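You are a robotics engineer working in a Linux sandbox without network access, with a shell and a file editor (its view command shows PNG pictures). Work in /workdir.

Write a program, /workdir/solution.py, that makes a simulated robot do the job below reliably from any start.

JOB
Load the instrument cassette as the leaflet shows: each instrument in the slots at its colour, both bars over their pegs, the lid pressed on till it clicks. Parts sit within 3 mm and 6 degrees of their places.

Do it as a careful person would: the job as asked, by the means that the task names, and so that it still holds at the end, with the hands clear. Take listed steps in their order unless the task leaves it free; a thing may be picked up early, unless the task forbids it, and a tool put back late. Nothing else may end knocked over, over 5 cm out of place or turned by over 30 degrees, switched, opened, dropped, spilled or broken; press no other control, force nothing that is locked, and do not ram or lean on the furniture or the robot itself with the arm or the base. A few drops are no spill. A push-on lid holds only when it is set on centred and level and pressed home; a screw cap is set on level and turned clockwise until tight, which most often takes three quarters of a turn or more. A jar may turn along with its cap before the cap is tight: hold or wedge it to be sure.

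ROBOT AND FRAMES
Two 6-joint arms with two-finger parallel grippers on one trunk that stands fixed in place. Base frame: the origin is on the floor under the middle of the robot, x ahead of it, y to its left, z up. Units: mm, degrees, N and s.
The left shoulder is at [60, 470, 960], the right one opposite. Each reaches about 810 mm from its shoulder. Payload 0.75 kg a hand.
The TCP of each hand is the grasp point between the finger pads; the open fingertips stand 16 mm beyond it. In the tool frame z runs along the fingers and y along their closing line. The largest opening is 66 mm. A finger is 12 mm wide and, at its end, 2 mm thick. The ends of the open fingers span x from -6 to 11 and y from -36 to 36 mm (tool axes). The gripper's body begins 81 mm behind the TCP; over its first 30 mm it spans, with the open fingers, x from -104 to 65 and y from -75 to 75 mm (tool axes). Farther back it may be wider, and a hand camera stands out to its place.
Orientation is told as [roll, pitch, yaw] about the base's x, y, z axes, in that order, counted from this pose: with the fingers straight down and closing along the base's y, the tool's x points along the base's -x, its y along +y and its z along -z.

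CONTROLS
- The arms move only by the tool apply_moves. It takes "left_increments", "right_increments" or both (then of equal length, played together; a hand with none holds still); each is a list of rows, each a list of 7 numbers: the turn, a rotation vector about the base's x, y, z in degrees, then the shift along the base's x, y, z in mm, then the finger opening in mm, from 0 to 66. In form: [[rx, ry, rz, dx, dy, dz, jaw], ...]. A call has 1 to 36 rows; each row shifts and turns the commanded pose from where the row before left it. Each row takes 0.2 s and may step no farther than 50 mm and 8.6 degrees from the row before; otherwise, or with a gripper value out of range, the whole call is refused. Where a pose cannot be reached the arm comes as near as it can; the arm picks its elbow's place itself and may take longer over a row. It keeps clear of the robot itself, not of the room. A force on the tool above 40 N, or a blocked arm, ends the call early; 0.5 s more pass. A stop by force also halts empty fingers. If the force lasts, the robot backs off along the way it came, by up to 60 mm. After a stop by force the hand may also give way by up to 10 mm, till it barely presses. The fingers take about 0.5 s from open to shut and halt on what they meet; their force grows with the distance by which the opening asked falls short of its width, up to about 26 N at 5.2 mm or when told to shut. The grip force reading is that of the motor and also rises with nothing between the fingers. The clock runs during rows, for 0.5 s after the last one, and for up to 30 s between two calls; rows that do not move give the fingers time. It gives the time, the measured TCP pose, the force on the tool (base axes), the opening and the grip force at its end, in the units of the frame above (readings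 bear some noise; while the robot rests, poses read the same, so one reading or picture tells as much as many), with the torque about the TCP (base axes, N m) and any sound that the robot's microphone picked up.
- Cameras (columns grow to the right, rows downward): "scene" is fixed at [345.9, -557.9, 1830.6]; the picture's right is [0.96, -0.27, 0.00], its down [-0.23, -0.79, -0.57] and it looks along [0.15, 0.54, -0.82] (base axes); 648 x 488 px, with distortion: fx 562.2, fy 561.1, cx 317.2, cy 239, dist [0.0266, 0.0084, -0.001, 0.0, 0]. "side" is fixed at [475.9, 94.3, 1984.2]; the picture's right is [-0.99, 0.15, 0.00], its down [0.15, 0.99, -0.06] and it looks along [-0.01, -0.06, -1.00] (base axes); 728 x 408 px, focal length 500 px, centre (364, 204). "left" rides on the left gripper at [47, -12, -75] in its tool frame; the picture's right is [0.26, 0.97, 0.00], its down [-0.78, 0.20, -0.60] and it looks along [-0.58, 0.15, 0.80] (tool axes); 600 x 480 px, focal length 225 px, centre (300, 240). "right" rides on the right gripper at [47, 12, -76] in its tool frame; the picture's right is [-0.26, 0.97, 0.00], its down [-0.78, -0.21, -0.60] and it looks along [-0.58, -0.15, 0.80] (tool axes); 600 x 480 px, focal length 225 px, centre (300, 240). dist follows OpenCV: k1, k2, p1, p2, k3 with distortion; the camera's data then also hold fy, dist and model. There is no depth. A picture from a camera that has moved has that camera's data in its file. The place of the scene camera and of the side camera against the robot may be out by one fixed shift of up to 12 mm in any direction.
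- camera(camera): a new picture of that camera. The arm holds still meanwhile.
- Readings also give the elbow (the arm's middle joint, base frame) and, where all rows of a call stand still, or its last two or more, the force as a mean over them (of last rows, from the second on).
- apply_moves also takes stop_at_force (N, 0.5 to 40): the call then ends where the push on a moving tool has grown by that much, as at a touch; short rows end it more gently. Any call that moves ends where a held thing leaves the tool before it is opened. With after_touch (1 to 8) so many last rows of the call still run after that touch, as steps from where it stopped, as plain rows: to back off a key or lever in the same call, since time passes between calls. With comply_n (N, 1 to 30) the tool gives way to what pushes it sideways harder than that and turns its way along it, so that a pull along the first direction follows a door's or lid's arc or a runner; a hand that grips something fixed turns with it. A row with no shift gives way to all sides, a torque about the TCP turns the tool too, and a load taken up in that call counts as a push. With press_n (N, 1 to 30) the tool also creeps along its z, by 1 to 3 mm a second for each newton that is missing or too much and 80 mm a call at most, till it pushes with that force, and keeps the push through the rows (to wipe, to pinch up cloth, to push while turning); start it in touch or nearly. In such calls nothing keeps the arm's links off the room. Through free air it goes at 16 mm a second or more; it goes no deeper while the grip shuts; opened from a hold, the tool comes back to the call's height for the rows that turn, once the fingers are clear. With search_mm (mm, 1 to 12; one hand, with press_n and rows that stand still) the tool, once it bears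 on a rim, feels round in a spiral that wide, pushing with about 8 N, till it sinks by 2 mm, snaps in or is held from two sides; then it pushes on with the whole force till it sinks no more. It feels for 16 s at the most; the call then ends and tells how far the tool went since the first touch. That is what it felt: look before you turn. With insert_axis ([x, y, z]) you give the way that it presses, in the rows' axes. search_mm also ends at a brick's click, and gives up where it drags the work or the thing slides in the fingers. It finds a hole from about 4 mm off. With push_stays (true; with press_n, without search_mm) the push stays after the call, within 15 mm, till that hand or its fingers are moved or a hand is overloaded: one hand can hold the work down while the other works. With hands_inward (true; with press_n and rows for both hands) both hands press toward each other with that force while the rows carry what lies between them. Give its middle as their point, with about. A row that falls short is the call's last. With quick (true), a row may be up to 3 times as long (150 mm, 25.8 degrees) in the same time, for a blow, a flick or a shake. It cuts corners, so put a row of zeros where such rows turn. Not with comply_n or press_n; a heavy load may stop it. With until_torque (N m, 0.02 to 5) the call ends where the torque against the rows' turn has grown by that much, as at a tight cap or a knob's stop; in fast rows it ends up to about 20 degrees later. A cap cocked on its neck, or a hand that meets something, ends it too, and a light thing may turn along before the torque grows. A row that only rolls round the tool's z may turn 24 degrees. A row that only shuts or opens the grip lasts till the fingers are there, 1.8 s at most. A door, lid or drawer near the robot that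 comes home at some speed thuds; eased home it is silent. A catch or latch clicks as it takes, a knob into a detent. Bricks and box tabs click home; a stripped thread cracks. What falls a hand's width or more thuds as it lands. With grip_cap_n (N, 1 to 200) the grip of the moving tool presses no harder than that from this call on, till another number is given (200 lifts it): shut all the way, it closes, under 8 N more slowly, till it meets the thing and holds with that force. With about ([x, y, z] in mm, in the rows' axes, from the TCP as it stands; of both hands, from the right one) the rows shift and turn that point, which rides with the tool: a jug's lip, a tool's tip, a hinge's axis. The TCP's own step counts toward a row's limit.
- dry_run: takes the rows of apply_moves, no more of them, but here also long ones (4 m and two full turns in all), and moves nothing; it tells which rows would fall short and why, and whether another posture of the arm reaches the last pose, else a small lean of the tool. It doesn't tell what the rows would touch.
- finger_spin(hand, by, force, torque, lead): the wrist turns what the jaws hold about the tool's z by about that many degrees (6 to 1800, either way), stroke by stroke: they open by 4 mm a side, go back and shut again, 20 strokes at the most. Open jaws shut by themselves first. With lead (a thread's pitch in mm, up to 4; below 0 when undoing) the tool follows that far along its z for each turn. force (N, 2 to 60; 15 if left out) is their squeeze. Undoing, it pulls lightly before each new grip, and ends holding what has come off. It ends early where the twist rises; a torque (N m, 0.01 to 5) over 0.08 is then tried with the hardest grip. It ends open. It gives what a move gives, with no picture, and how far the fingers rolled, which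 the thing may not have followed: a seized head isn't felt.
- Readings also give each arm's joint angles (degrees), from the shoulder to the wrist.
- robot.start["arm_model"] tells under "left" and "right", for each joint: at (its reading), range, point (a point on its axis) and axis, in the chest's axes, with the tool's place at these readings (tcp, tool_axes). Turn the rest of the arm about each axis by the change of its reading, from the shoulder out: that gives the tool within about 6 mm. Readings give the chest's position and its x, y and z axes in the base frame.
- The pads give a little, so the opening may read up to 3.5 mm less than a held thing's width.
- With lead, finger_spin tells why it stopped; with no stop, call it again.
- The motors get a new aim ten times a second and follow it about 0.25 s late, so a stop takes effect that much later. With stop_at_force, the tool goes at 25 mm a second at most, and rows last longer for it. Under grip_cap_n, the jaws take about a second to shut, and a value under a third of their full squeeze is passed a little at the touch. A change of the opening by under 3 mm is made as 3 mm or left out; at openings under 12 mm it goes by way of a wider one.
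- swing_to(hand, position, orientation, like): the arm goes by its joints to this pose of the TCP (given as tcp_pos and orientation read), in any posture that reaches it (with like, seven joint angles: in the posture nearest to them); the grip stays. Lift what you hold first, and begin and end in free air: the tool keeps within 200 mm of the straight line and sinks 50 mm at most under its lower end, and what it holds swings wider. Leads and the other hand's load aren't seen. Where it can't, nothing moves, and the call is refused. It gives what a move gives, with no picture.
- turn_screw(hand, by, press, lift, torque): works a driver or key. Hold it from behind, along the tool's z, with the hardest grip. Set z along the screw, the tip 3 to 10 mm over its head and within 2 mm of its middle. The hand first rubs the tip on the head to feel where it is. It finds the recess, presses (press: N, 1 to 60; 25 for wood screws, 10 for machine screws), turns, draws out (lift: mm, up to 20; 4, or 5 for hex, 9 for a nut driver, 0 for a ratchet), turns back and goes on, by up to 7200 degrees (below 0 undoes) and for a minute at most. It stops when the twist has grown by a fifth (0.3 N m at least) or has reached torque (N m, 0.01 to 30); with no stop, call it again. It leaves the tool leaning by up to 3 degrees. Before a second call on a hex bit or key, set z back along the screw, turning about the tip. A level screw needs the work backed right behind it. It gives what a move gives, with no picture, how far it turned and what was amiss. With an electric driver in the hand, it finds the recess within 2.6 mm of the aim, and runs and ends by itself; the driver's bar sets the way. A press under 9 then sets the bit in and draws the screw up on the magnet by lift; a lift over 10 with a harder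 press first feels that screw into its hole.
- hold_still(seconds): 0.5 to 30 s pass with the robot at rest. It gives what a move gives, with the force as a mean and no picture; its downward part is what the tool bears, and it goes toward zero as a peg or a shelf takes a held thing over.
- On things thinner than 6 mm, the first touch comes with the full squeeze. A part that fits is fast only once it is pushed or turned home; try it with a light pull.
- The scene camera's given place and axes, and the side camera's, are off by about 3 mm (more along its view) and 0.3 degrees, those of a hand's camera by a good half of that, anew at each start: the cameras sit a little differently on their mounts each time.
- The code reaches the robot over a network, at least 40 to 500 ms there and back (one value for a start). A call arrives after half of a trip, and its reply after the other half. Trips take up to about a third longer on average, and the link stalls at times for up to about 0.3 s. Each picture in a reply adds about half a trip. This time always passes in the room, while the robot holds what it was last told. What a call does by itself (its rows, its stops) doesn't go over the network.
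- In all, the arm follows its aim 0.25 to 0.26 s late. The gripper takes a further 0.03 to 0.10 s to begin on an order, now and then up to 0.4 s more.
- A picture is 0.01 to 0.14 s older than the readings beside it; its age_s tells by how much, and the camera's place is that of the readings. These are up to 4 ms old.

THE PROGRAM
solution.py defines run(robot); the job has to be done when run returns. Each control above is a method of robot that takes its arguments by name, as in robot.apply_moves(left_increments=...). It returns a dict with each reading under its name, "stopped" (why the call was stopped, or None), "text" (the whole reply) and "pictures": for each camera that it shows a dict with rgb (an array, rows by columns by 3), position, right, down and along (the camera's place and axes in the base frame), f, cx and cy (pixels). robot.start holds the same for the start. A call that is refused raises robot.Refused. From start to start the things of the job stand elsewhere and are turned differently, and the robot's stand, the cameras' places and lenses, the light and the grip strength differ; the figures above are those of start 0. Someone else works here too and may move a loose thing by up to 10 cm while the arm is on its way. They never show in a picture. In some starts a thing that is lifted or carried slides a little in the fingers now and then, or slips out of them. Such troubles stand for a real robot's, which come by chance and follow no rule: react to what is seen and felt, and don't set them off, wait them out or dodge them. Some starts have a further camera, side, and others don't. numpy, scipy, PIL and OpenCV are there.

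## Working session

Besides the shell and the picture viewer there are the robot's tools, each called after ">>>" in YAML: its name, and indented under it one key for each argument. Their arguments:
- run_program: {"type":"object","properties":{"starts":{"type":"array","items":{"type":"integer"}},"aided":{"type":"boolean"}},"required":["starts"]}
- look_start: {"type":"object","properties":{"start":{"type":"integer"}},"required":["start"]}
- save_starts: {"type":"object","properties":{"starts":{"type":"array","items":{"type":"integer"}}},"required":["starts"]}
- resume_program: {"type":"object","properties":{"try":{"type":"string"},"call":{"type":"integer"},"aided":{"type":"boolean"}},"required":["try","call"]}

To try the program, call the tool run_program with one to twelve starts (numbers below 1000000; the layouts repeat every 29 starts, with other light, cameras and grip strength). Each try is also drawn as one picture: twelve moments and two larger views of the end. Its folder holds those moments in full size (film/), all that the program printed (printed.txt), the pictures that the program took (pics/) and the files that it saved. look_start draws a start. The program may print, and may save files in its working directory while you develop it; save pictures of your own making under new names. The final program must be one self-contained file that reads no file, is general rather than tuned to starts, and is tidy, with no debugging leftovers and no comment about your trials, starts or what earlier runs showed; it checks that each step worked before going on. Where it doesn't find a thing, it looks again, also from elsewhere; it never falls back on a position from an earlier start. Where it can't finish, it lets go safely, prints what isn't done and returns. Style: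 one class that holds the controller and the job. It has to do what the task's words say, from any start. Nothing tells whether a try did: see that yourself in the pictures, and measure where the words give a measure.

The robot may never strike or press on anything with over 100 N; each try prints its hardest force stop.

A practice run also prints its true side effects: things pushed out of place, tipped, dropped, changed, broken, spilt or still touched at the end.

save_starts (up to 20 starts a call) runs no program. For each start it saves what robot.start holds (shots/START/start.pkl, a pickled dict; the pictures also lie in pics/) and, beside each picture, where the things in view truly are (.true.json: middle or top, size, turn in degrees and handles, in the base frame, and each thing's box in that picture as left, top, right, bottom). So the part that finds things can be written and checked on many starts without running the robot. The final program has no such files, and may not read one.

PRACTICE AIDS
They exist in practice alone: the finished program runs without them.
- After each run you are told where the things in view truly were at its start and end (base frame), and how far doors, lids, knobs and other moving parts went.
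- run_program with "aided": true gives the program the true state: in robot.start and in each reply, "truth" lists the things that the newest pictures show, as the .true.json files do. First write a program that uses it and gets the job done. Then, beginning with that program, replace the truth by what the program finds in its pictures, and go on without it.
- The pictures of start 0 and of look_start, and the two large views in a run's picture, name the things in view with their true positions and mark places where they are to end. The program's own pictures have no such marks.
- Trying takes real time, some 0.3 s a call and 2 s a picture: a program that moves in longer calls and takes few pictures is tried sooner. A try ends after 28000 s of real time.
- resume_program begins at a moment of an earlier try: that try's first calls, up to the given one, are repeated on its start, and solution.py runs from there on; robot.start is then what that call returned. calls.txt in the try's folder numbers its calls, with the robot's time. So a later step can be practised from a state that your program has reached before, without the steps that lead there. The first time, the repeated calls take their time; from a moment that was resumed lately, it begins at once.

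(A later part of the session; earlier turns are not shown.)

>>> run_program:
  starts: [348,349,350,351,352,353,354,355,356,357,358,359]

```text
start 348: the program ran to its end; ended at 690 s after 370 calls; force stops 0; side effects: none; picture: runs/041_start348/film.png
truly, at the start (base frame, mm): blue mirror middle [486.0, 236.0, 925.0], turned -86.0 degrees; red explorer middle [465.0, 327.0, 925.0], turned -86.0 degrees; green scaler middle [475.0, 173.0, 925.0], turned -86.0 degrees; yellow excavator middle [467.0, 297.0, 925.0], turned -86.0 degrees; purple plugger middle [473.0, 204.0, 925.0], turned -86.0 degrees; orange burnisher middle [469.0, 266.0, 925.0], turned -86.0 degrees; retaining bar middle [616.0, 249.0, 921.0], turned -86.0 degrees; retaining bar middle [629.0, 49.0, 921.0], turned -86.0 degrees; cassette lid middle [471.0, -205.0, 920.0], turned -83.0 degrees; instrument cassette middle [484.0, 46.0, 927.0], turned -86.0 degrees; instrument board middle [524.0, 37.0, 914.0], turned -86.0 degrees
truly, at the end (base frame, mm): blue mirror middle [494.0, 110.0, 926.0], turned -86.0 degrees; red explorer middle [481.0, 84.0, 926.0], turned -86.0 degrees; green scaler middle [483.0, 59.0, 926.0], turned -86.0 degrees; yellow excavator middle [484.0, 34.0, 926.0], turned -86.0 degrees; purple plugger middle [485.0, 9.0, 926.0], turned -86.0 degrees; orange burnisher middle [488.0, -16.0, 926.0], turned -86.0 degrees; retaining bar middle [517.0, 49.0, 936.0], turned -86.0 degrees; retaining bar middle [449.0, 44.0, 936.0], turned -86.0 degrees; cassette lid middle [484.0, 46.0, 953.0], turned -86.0 degrees; rumpled scrub top middle [709.0, 532.0, 944.0], its own corners (two of the hem, then the upper outer ends) [[724.0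, 439.0, 903.0], [690.0, 541.0, 902.0], [843.0, 460.0, 912.0], [654.0, 459.0, 901.0]], the middle of its top edge [734.0, 645.0, 905.0], 12% lying open
The cassette is loaded and closed.

start 349: the program ran to its end; ended at 612 s after 325 calls; force stops 0; side effects: none; picture: runs/041_start349/film.png
truly, at the start (base frame, mm): blue mirror middle [445.0, 290.0, 925.0], turned -82.0 degrees; red explorer middle [417.0, 380.0, 925.0], turned -82.0 degrees; green scaler middle [439.0, 227.0, 925.0], turned -82.0 degrees; yellow excavator middle [421.0, 350.0, 925.0], turned -82.0 degrees; purple plugger middle [434.0, 258.0, 925.0], turned -82.0 degrees; orange burnisher middle [426.0, 319.0, 925.0], turned -82.0 degrees; retaining bar middle [573.0, 313.0, 921.0], turned -82.0 degrees; retaining bar middle [601.0, 115.0, 921.0], turned -82.0 degrees; cassette lid middle [508.0, -114.0, 922.0], turned -82.0 degrees; instrument cassette middle [457.0, 101.0, 927.0], turned -82.0 degrees; instrument board middle [498.0, 95.0, 914.0], turned -82.0 degrees; rumpled scrub top middle [645.0, 603.0, 944.0], its own corners (two of the hem, then the upper outer ends) [[666.0, 511.0, 903.0], [624.0, 611.0, 902.0], [784.0, 542.0, 912.0], [595.0, 526.0, 901.0]], the middle of its top edge [661.0, 717.0, 905.0], 12% lying open
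truly, at the end (base frame, mm): blue mirror middle [462.0, 166.0, 926.0], turned -82.0 degrees; red explorer middle [450.0, 139.0, 926.0], turned -82.0 degrees; green scaler middle [454.0, 114.0, 926.0], turned -82.0 degrees; yellow excavator middle [458.0, 89.0, 926.0], turned -82.0 degrees; purple plugger middle [461.0, 65.0, 926.0], turned -82.0 degrees; orange burnisher middle [465.0, 40.0, 926.0], turned -82.0 degrees; retaining bar middle [490.0, 106.0, 936.0], turned -82.0 degrees; retaining bar middle [422.0, 96.0, 936.0], turned -82.0 degrees; cassette lid middle [457.0, 102.0, 953.0], turned -81.0 degrees; rumpled scrub top middle [645.0, 603.0, 944.0], its own corners (two of the hem, then the upper outer ends) [[666.0, 511.0, 903.0], [624.0, 611.0, 902.0], [784.0, 542.0, 912.0], [595.0, 526.0, 901.0]], the middle of its top edge [661.0, 717.0, 905.0], 12% lying open; instrument cassette middle [457.0, 102.0, 927.0], turned -82.0 degrees; instrument board middle [498.0, 95.0, 914.0], turned -82.0 degrees
The cassette is loaded and closed.

start 350: the program ran to its end; ended at 621 s after 321 calls; force stops 0; side effects: none; picture: runs/041_start350/film.png
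truly, at the start (base frame, mm): blue mirror middle [445.0, 231.0, 925.0], turned -93.0 degrees; red explorer middle [435.0, 324.0, 925.0], turned -93.0 degrees; green scaler middle [428.0, 169.0, 925.0], turned -93.0 degrees; yellow excavator middle [433.0, 293.0, 925.0], turned -93.0 degrees; purple plugger middle [429.0, 200.0, 925.0], turned -93.0 degrees; orange burnisher middle [432.0, 262.0, 925.0], turned -93.0 degrees; retaining bar middle [576.0, 229.0, 921.0], turned -93.0 degrees; retaining bar middle [566.0, 29.0, 921.0], turned -93.0 degrees; cassette lid middle [431.0, -179.0, 922.0], turned -93.0 degrees; instrument cassette middle [422.0, 43.0, 927.0], turned -93.0 degrees; instrument board middle [461.0, 29.0, 914.0], turned -93.0 degrees; folded scrub top middle [690.0, -460.0, 929.0], turned -91.0 degrees
truly, at the end (base frame, mm): blue mirror middle [440.0, 105.0, 926.0], turned -93.0 degrees; red explorer middle [422.0, 80.0, 926.0], turned -93.0 degrees; green scaler middle [422.0, 56.0, 926.0], turned -93.0 degrees; yellow excavator middle [421.0, 30.0, 926.0], turned -93.0 degrees; purple plugger middle [421.0, 6.0, 926.0], turned -93.0 degrees; orange burnisher middle [419.0, -20.0, 926.0], turned -93.0 degrees; retaining bar middle [455.0, 41.0, 936.0], turned -93.0 degrees; retaining bar middle [388.0, 45.0, 936.0], turned -93.0 degrees; cassette lid middle [422.0, 43.0, 953.0], turned -93.0 degrees; folded scrub top middle [690.0, -460.0, 929.0], turned -91.0 degrees; folded scrub top middle [696.0, -456.0, 909.0], turned -94.0 degrees; rumpled scrub top middle [701.0, 500.0, 944.0], its own corners (two of the hem, then the upper outer ends) [[705.0, 406.0, 903.0], [682.0, 512.0, 902.0], [826.0, 414.0, 912.0], [638.0, 434.0, 901.0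]], the middle of its top edge [738.0, 609.0, 905.0], 12% lying open; instrument cassette middle [422.0, 43.0, 927.0], turned -93.0 degrees
The cassette is loaded and closed.

start 351: the program ran to its end; ended at 772 s after 366 calls; force stops 0; side effects: none; picture: runs/041_start351/film.png
truly, at the start (base frame, mm): blue mirror middle [510.0, 249.0, 925.0], turned -96.0 degrees; red explorer middle [505.0, 343.0, 925.0], turned -96.0 degrees; green scaler middle [489.0, 189.0, 925.0], turned -96.0 degrees; yellow excavator middle [502.0, 312.0, 925.0], turned -96.0 degrees; purple plugger middle [492.0, 220.0, 925.0], turned -96.0 degrees; orange burnisher middle [499.0, 281.0, 925.0], turned -96.0 degrees; retaining bar middle [640.0, 240.0, 921.0], turned -96.0 degrees; retaining bar middle [620.0, 41.0, 921.0], turned -96.0 degrees; cassette lid middle [475.0, -159.0, 922.0], turned -96.0 degrees
truly, at the end (base frame, mm): blue mirror middle [498.0, 123.0, 926.0], turned -96.0 degrees; red explorer middle [480.0, 100.0, 926.0], turned -96.0 degrees; green scaler middle [479.0, 75.0, 926.0], turned -96.0 degrees; yellow excavator middle [475.0, 50.0, 926.0], turned -96.0 degrees; purple plugger middle [473.0, 26.0, 926.0], turned -96.0 degrees; orange burnisher middle [471.0, 0.0, 926.0], turned -96.0 degrees; retaining bar middle [511.0, 59.0, 936.0], turned -96.0 degrees; retaining bar middle [444.0, 66.0, 936.0], turned -96.0 degrees; cassette lid middle [477.0, 63.0, 953.0], turned -96.0 degrees; folded scrub top middle [718.0, -454.0, 929.0], turned -94.0 degrees; folded scrub top middle [724.0, -450.0, 909.0], turned -97.0 degrees; instrument cassette middle [477.0, 63.0, 927.0], turned -96.0 degrees
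The cassette is loaded and closed.

start 352: the program ran to its end; ended at 687 s after 339 calls; force stops 0; side effects: none; picture: runs/041_start352/film.png
truly, at the start (base frame, mm): blue mirror middle [445.0, 305.0, 925.0], turned -78.0 degrees; red explorer middle [412.0, 393.0, 925.0], turned -78.0 degrees; green scaler middle [444.0, 241.0, 925.0], turned -78.0 degrees; yellow excavator middle [418.0, 362.0, 925.0], turned -78.0 degrees; purple plugger middle [437.0, 271.0, 925.0], turned -78.0 degrees; orange burnisher middle [424.0, 332.0, 925.0], turned -78.0 degrees; retaining bar middle [572.0, 336.0, 921.0], turned -78.0 degrees; retaining bar middle [613.0, 140.0, 921.0], turned -78.0 degrees; cassette lid middle [535.0, -95.0, 922.0], turned -78.0 degrees; instrument cassette middle [470.0, 117.0, 927.0], turned -78.0 degrees; instrument board middle [512.0, 114.0, 914.0], turned -78.0 degrees; rumpled scrub top middle [624.0, 630.0, 944.0], its own corners (two of the hem, then the upper outer ends) [[652.0, 540.0, 903.0], [604.0, 636.0, 902.0], [767.0, 578.0, 912.0], [580.0, 550.0, 901.0]], the middle of its top edge [633.0, 745.0, 905.0], 12% lying open
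truly, at the end (base frame, mm): blue mirror middle [472.0, 181.0, 926.0], turned -78.0 degrees; red explorer middle [464.0, 153.0, 926.0], turned -78.0 degrees; green scaler middle [468.0, 129.0, 926.0], turned -78.0 degrees; yellow excavator middle [473.0, 104.0, 926.0], turned -78.0 degrees; purple plugger middle [480.0, 80.0, 926.0], turned -78.0 degrees; orange burnisher middle [483.0, 55.0, 926.0], turned -78.0 degrees; retaining bar middle [505.0, 123.0, 936.0], turned -78.0 degrees; retaining bar middle [438.0, 109.0, 936.0], turned -78.0 degrees; cassette lid middle [471.0, 116.0, 953.0], turned -78.0 degrees; rumpled scrub top middle [624.0, 630.0, 944.0], its own corners (two of the hem, then the upper outer ends) [[652.0, 540.0, 903.0], [604.0, 636.0, 902.0], [767.0, 578.0, 912.0], [580.0, 550.0, 901.0]], the middle of its top edge [633.0, 745.0, 905.0], 12% lying open; instrument cassette middle [471.0, 116.0, 927.0], turned -78.0 degrees; instrument board middle [511.0, 114.0, 914.0], turned -78.0 degrees
The cassette is loaded and closed.

start 353: the program ran to its end; ended at 674 s after 374 calls; force stops 0; side effects: none; picture: runs/041_start353/film.png
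truly, at the start (base frame, mm): blue mirror middle [432.0, 302.0, 925.0], turned -78.0 degrees; red explorer middle [398.0, 390.0, 925.0], turned -78.0 degrees; green scaler middle [431.0, 239.0, 925.0], turned -78.0 degrees; yellow excavator middle [405.0, 360.0, 925.0], turned -78.0 degrees; purple plugger middle [425.0, 269.0, 925.0], turned -78.0 degrees; orange burnisher middle [411.0, 329.0, 925.0], turned -78.0 degrees; retaining bar middle [559.0, 334.0, 921.0], turned -78.0 degrees; retaining bar middle [602.0, 139.0, 921.0], turned -78.0 degrees; cassette lid middle [526.0, -97.0, 922.0], turned -78.0 degrees; instrument cassette middle [459.0, 115.0, 927.0], turned -78.0 degrees; instrument board middle [500.0, 112.0, 914.0], turned -78.0 degrees
truly, at the end (base frame, mm): blue mirror middle [458.0, 179.0, 926.0], turned -78.0 degrees; red explorer middle [450.0, 152.0, 926.0], turned -78.0 degrees; green scaler middle [455.0, 127.0, 926.0], turned -78.0 degrees; yellow excavator middle [460.0, 103.0, 926.0], turned -78.0 degrees; purple plugger middle [465.0, 78.0, 926.0], turned -78.0 degrees; orange burnisher middle [471.0, 54.0, 926.0], turned -78.0 degrees; retaining bar middle [491.0, 122.0, 936.0], turned -77.0 degrees; retaining bar middle [424.0, 108.0, 936.0], turned -78.0 degrees; cassette lid middle [458.0, 115.0, 953.0], turned -77.0 degrees; rumpled scrub top middle [609.0, 629.0, 944.0], its own corners (two of the hem, then the upper outer ends) [[637.0, 539.0, 903.0], [588.0, 635.0, 902.0], [752.0, 578.0, 912.0], [566.0, 549.0, 901.0]], the middle of its top edge [617.0, 744.0, 905.0], 12% lying open; instrument cassette middle [458.0, 115.0, 927.0], turned -78.0 degrees; instrument board middle [500.0, 112.0, 914.0], turned -78.0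 degrees
The cassette is loaded and closed.

start 354: the program ran to its end; ended at 818 s after 411 calls; force stops 0; side effects: none; picture: runs/041_start354/film.png
truly, at the start (base frame, mm): blue mirror middle [430.0, 292.0, 925.0], turned -80.0 degrees; red explorer middle [400.0, 381.0, 925.0], turned -80.0 degrees; green scaler middle [426.0, 228.0, 925.0], turned -80.0 degrees; yellow excavator middle [405.0, 351.0, 925.0], turned -80.0 degrees; purple plugger middle [421.0, 259.0, 925.0], turned -80.0 degrees; orange burnisher middle [410.0, 320.0, 925.0], turned -80.0 degrees; retaining bar middle [557.0, 318.0, 921.0], turned -80.0 degrees; retaining bar middle [591.0, 121.0, 921.0], turned -80.0 degrees; cassette lid middle [504.0, -111.0, 922.0], turned -80.0 degrees; instrument cassette middle [447.0, 103.0, 927.0], turned -80.0 degrees; instrument board middle [489.0, 98.0, 914.0], turned -80.0 degrees
truly, at the end (base frame, mm): blue mirror middle [451.0, 168.0, 926.0], turned -80.0 degrees; red explorer middle [441.0, 141.0, 926.0], turned -80.0 degrees; green scaler middle [445.0, 116.0, 926.0], turned -80.0 degrees; yellow excavator middle [451.0, 92.0, 926.0], turned -80.0 degrees; purple plugger middle [453.0, 67.0, 926.0], turned -80.0 degrees; orange burnisher middle [457.0, 43.0, 926.0], turned -80.0 degrees; retaining bar middle [480.0, 110.0, 936.0], turned -80.0 degrees; retaining bar middle [413.0, 98.0, 936.0], turned -80.0 degrees; cassette lid middle [447.0, 104.0, 953.0], turned -80.0 degrees; rumpled scrub top middle [621.0, 610.0, 944.0], its own corners (two of the hem, then the upper outer ends) [[645.0, 519.0, 903.0], [601.0, 617.0, 902.0], [762.0, 553.0, 912.0], [574.0, 532.0, 901.0]], the middle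 of its top edge [635.0, 724.0, 905.0], 12% lying open; instrument cassette middle [447.0, 104.0, 927.0], turned -80.0 degrees; instrument board middle [489.0, 99.0, 914.0], turned -80.0 degrees
second bar: the left arm was stopped: stopped in row 8 (left hand): the held thing left the tool; the commanded pose is now the measured one
second bar: there is no way to grip it
The cassette is loaded and closed.

start 355: the program ran to its end; ended at 664 s after 336 calls; force stops 0; side effects: none; picture: runs/041_start355/film.png
truly, at the start (base frame, mm): blue mirror middle [469.0, 217.0, 925.0], turned -86.0 degrees; red explorer middle [447.0, 308.0, 925.0], turned -86.0 degrees; green scaler middle [458.0, 154.0, 925.0], turned -86.0 degrees; yellow excavator middle [449.0, 278.0, 925.0], turned -86.0 degrees; purple plugger middle [456.0, 185.0, 925.0], turned -86.0 degrees; orange burnisher middle [452.0, 247.0, 925.0], turned -86.0 degrees; retaining bar middle [598.0, 231.0, 921.0], turned -86.0 degrees; retaining bar middle [613.0, 31.0, 921.0], turned -86.0 degrees; cassette lid middle [504.0, -191.0, 922.0], turned -86.0 degrees; instrument cassette middle [468.0, 28.0, 927.0], turned -86.0 degrees; instrument board middle [509.0, 19.0, 914.0], turned -86.0 degrees
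truly, at the end (base frame, mm): blue mirror middle [478.0, 91.0, 926.0], turned -86.0 degrees; red explorer middle [465.0, 65.0, 926.0], turned -86.0 degrees; green scaler middle [467.0, 41.0, 926.0], turned -86.0 degrees; yellow excavator middle [469.0, 15.0, 926.0], turned -86.0 degrees; purple plugger middle [471.0, -10.0, 926.0], turned -86.0 degrees; orange burnisher middle [473.0, -35.0, 926.0], turned -86.0 degrees; retaining bar middle [502.0, 30.0, 936.0], turned -86.0 degrees; retaining bar middle [434.0, 25.0, 936.0], turned -86.0 degrees; cassette lid middle [468.0, 28.0, 953.0], turned -86.0 degrees; rumpled scrub top middle [690.0, 515.0, 944.0], its own corners (two of the hem, then the upper outer ends) [[705.0, 422.0, 903.0], [670.0, 524.0, 902.0], [824.0, 445.0, 912.0], [635.0, 442.0, 901.0]], the middle of its top edge [714.0, 628.0, 905.0], 12% lying open
The cassette is loaded and closed.

start 356: the program ran to its end; ended at 712 s after 396 calls; force stops 0; side effects: none; picture: runs/041_start356/film.png
truly, at the start (base frame, mm): blue mirror middle [464.0, 300.0, 925.0], turned -75.0 degrees; red explorer middle [426.0, 387.0, 925.0], turned -75.0 degrees; green scaler middle [466.0, 237.0, 925.0], turned -75.0 degrees; yellow excavator middle [434.0, 357.0, 925.0], turned -75.0 degrees; purple plugger middle [458.0, 267.0, 925.0], turned -75.0 degrees; orange burnisher middle [442.0, 327.0, 925.0], turned -75.0 degrees; retaining bar middle [589.0, 338.0, 921.0], turned -75.0 degrees; retaining bar middle [640.0, 144.0, 921.0], turned -75.0 degrees; cassette lid middle [574.0, -94.0, 922.0], turned -75.0 degrees; instrument cassette middle [498.0, 114.0, 927.0], turned -75.0 degrees; instrument board middle [540.0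, 113.0, 914.0], turned -75.0 degrees; rumpled scrub top middle [627.0, 634.0, 944.0], its own corners (two of the hem, then the upper outer ends) [[659.0, 545.0, 903.0], [606.0, 640.0, 902.0], [772.0, 589.0, 912.0], [587.0, 552.0, 901.0]], the middle of its top edge [630.0, 749.0, 905.0], 12% lying open
truly, at the end (base frame, mm): blue mirror middle [498.0, 177.0, 926.0], turned -75.0 degrees; red explorer middle [489.0, 149.0, 926.0], turned -75.0 degrees; green scaler middle [496.0, 125.0, 926.0], turned -75.0 degrees; yellow excavator middle [503.0, 101.0, 926.0], turned -75.0 degrees; purple plugger middle [510.0, 77.0, 926.0], turned -75.0 degrees; orange burnisher middle [516.0, 53.0, 926.0], turned -75.0 degrees; retaining bar middle [533.0, 122.0, 936.0], turned -75.0 degrees; retaining bar middle [467.0, 104.0, 936.0], turned -75.0 degrees; cassette lid middle [499.0, 113.0, 953.0], turned -75.0 degrees; rumpled scrub top middle [627.0, 634.0, 944.0], its own corners (two of the hem, then the upper outer ends) [[659.0, 545.0, 903.0], [606.0, 640.0, 902.0], [772.0, 589.0, 912.0], [587.0, 552.0, 901.0]], the middle of its top edge [630.0, 749.0, 905.0], 12% lying open; instrument cassette middle [499.0, 113.0, 927.0], turned -75.0 degrees; instrument board middle [540.0, 113.0, 914.0], turned -75.0 degrees
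first bar: the left arm was stopped: stopped in row 8 (left hand): the held thing left the tool; the commanded pose is now the measured one
The cassette is loaded and closed.

start 357: the program ran to its end; ended at 643 s after 343 calls; force stops 0; side effects: none; picture: runs/041_start357/film.png
truly, at the start (base frame, mm): blue mirror middle [467.0, 216.0, 925.0], turned -97.0 degrees; red explorer middle [463.0, 310.0, 925.0], turned -97.0 degrees; green scaler middle [445.0, 156.0, 925.0], turned -97.0 degrees; yellow excavator middle [459.0, 279.0, 925.0], turned -97.0 degrees; purple plugger middle [449.0, 187.0, 925.0], turned -97.0 degrees; orange burnisher middle [456.0, 249.0, 925.0], turned -97.0 degrees; retaining bar middle [597.0, 206.0, 921.0], turned -97.0 degrees; retaining bar middle [574.0, 7.0, 921.0], turned -97.0 degrees; cassette lid middle [426.0, -191.0, 922.0], turned -97.0 degrees; instrument cassette middle [431.0, 30.0, 927.0], turned -97.0 degrees; instrument board middle [469.0, 14.0, 914.0], turned -97.0 degrees; folded scrub top middle [665.0, -490.0, 929.0], turned -95.0 degrees; folded scrub top middle [671.0, -486.0, 909.0], turned -98.0 degrees
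truly, at the end (base frame, mm): blue mirror middle [453.0, 92.0, 926.0], turned -97.0 degrees; red explorer middle [434.0, 69.0, 926.0], turned -97.0 degrees; green scaler middle [431.0, 44.0, 926.0], turned -97.0 degrees; yellow excavator middle [428.0, 19.0, 926.0], turned -97.0 degrees; purple plugger middle [426.0, -6.0, 926.0], turned -97.0 degrees; orange burnisher middle [423.0, -30.0, 926.0], turned -97.0 degrees; retaining bar middle [464.0, 28.0, 936.0], turned -97.0 degrees; retaining bar middle [397.0, 35.0, 936.0], turned -97.0 degrees; cassette lid middle [430.0, 32.0, 953.0], turned -97.0 degrees; folded scrub top middle [665.0, -490.0, 929.0], turned -95.0 degrees; folded scrub top middle [671.0, -486.0, 909.0], turned -98.0 degrees; rumpled scrub top middle [740.0, 468.0, 944.0], its own corners (two of the hem, then the upper outer ends) [[737.0, 374.0, 903.0], [722.0, 481.0, 902.0], [859.0, 373.0, 912.0], [673.0, 406.0, 901.0]], the middle of its top edge [785.0, 574.0, 905.0], 12% lying open
The cassette is loaded and closed.

start 358: the program ran to its end; ended at 608 s after 300 calls; force stops 0; side effects: none; picture: runs/041_start358/film.png
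truly, at the start (base frame, mm): blue mirror middle [497.0, 228.0, 925.0], turned -93.0 degrees; red explorer middle [488.0, 321.0, 925.0], turned -93.0 degrees; green scaler middle [479.0, 167.0, 925.0], turned -93.0 degrees; yellow excavator middle [486.0, 290.0, 925.0], turned -93.0 degrees; purple plugger middle [481.0, 198.0, 925.0], turned -93.0 degrees; orange burnisher middle [485.0, 259.0, 925.0], turned -93.0 degrees; retaining bar middle [628.0, 224.0, 921.0], turned -93.0 degrees; retaining bar middle [616.0, 24.0, 921.0], turned -93.0 degrees; cassette lid middle [478.0, -182.0, 922.0], turned -93.0 degrees; instrument cassette middle [471.0, 40.0, 927.0], turned -93.0 degrees; instrument board middle [511.0, 26.0, 914.0], turned -93.0 degrees
truly, at the end (base frame, mm): blue mirror middle [490.0, 102.0, 926.0], turned -93.0 degrees; red explorer middle [473.0, 78.0, 926.0], turned -94.0 degrees; green scaler middle [472.0, 53.0, 926.0], turned -93.0 degrees; yellow excavator middle [471.0, 28.0, 926.0], turned -93.0 degrees; purple plugger middle [468.0, 3.0, 926.0], turned -93.0 degrees; orange burnisher middle [466.0, -22.0, 926.0], turned -93.0 degrees; retaining bar middle [505.0, 38.0, 936.0], turned -94.0 degrees; retaining bar middle [437.0, 42.0, 936.0], turned -94.0 degrees; cassette lid middle [471.0, 40.0, 953.0], turned -93.0 degrees; folded scrub top middle [733.0, -467.0, 929.0], turned -92.0 degrees; folded scrub top middle [738.0, -463.0, 909.0], turned -95.0 degrees
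The cassette is loaded and closed.

start 359: the program ran to its end; ended at 658 s after 349 calls; force stops 0; side effects: none; picture: runs/041_start359/film.png
truly, at the start (base frame, mm): blue mirror middle [501.0, 320.0, 925.0], turned -83.0 degrees; red explorer middle [476.0, 411.0, 925.0], turned -83.0 degrees; green scaler middle [493.0, 257.0, 925.0], turned -83.0 degrees; yellow excavator middle [479.0, 380.0, 925.0], turned -83.0 degrees; purple plugger middle [490.0, 288.0, 925.0], turned -83.0 degrees; orange burnisher middle [483.0, 349.0, 925.0], turned -83.0 degrees; retaining bar middle [630.0, 339.0, 921.0], turned -83.0 degrees; retaining bar middle [653.0, 140.0, 921.0], turned -83.0 degrees; cassette lid middle [553.0, -86.0, 922.0], turned -83.0 degrees; instrument cassette middle [508.0, 131.0, 927.0], turned -83.0 degrees; instrument board middle [549.0, 124.0, 914.0], turned -83.0 degrees
truly, at the end (base frame, mm): blue mirror middle [515.0, 195.0, 926.0], turned -84.0 degrees; red explorer middle [502.0, 168.0, 926.0], turned -84.0 degrees; green scaler middle [506.0, 144.0, 926.0], turned -84.0 degrees; yellow excavator middle [510.0, 119.0, 926.0], turned -84.0 degrees; purple plugger middle [511.0, 94.0, 926.0], turned -83.0 degrees; orange burnisher middle [514.0, 69.0, 926.0], turned -84.0 degrees; retaining bar middle [541.0, 135.0, 936.0], turned -84.0 degrees; retaining bar middle [474.0, 128.0, 936.0], turned -83.0 degrees; cassette lid middle [508.0, 131.0, 953.0], turned -83.0 degrees; instrument cassette middle [508.0, 131.0, 927.0], turned -84.0 degrees; instrument board middle [549.0, 124.0, 914.0], turned -83.0 degrees; rumpled scrub top middle [710.0, 627.0, 944.0], its own corners (two of the hem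, then the upper outer ends) [[729.0, 535.0, 903.0], [690.0, 635.0, 902.0], [847.0, 562.0, 912.0], [659.0, 552.0, 901.0]], the middle of its top edge [730.0, 740.0, 905.0], 12% lying open
purple instrument: the left arm was stopped: stopped in row 6 (left hand): the held thing left the tool; the commanded pose is now the measured one
The cassette is loaded and closed.
```

```bash
cd /workdir && ls runs/041_start354 && cat runs/041_start354/printed.txt && grep -c . runs/041_start354/calls.txt && grep -il click runs/041_start*/calls.txt | wc -l; grep -i -h "click\|thud" runs/041_start*/calls.txt | cut -c1-200 | head -40; tail -5 runs/041_start354/calls.txt | cut -c1-250
```

```text
calls.txt
film
film.png
pics
printed.txt
solution.py
second bar: the left arm was stopped: stopped in row 8 (left hand): the held thing left the tool; the commanded pose is now the measured one
second bar: there is no way to grip it
The cassette is loaded and closed.
411
0
407 805.3 s apply_moves
408 806.9 s apply_moves
409 814.7 s apply_moves
410 815.9 s apply_moves
411 817.5 s apply_moves
```

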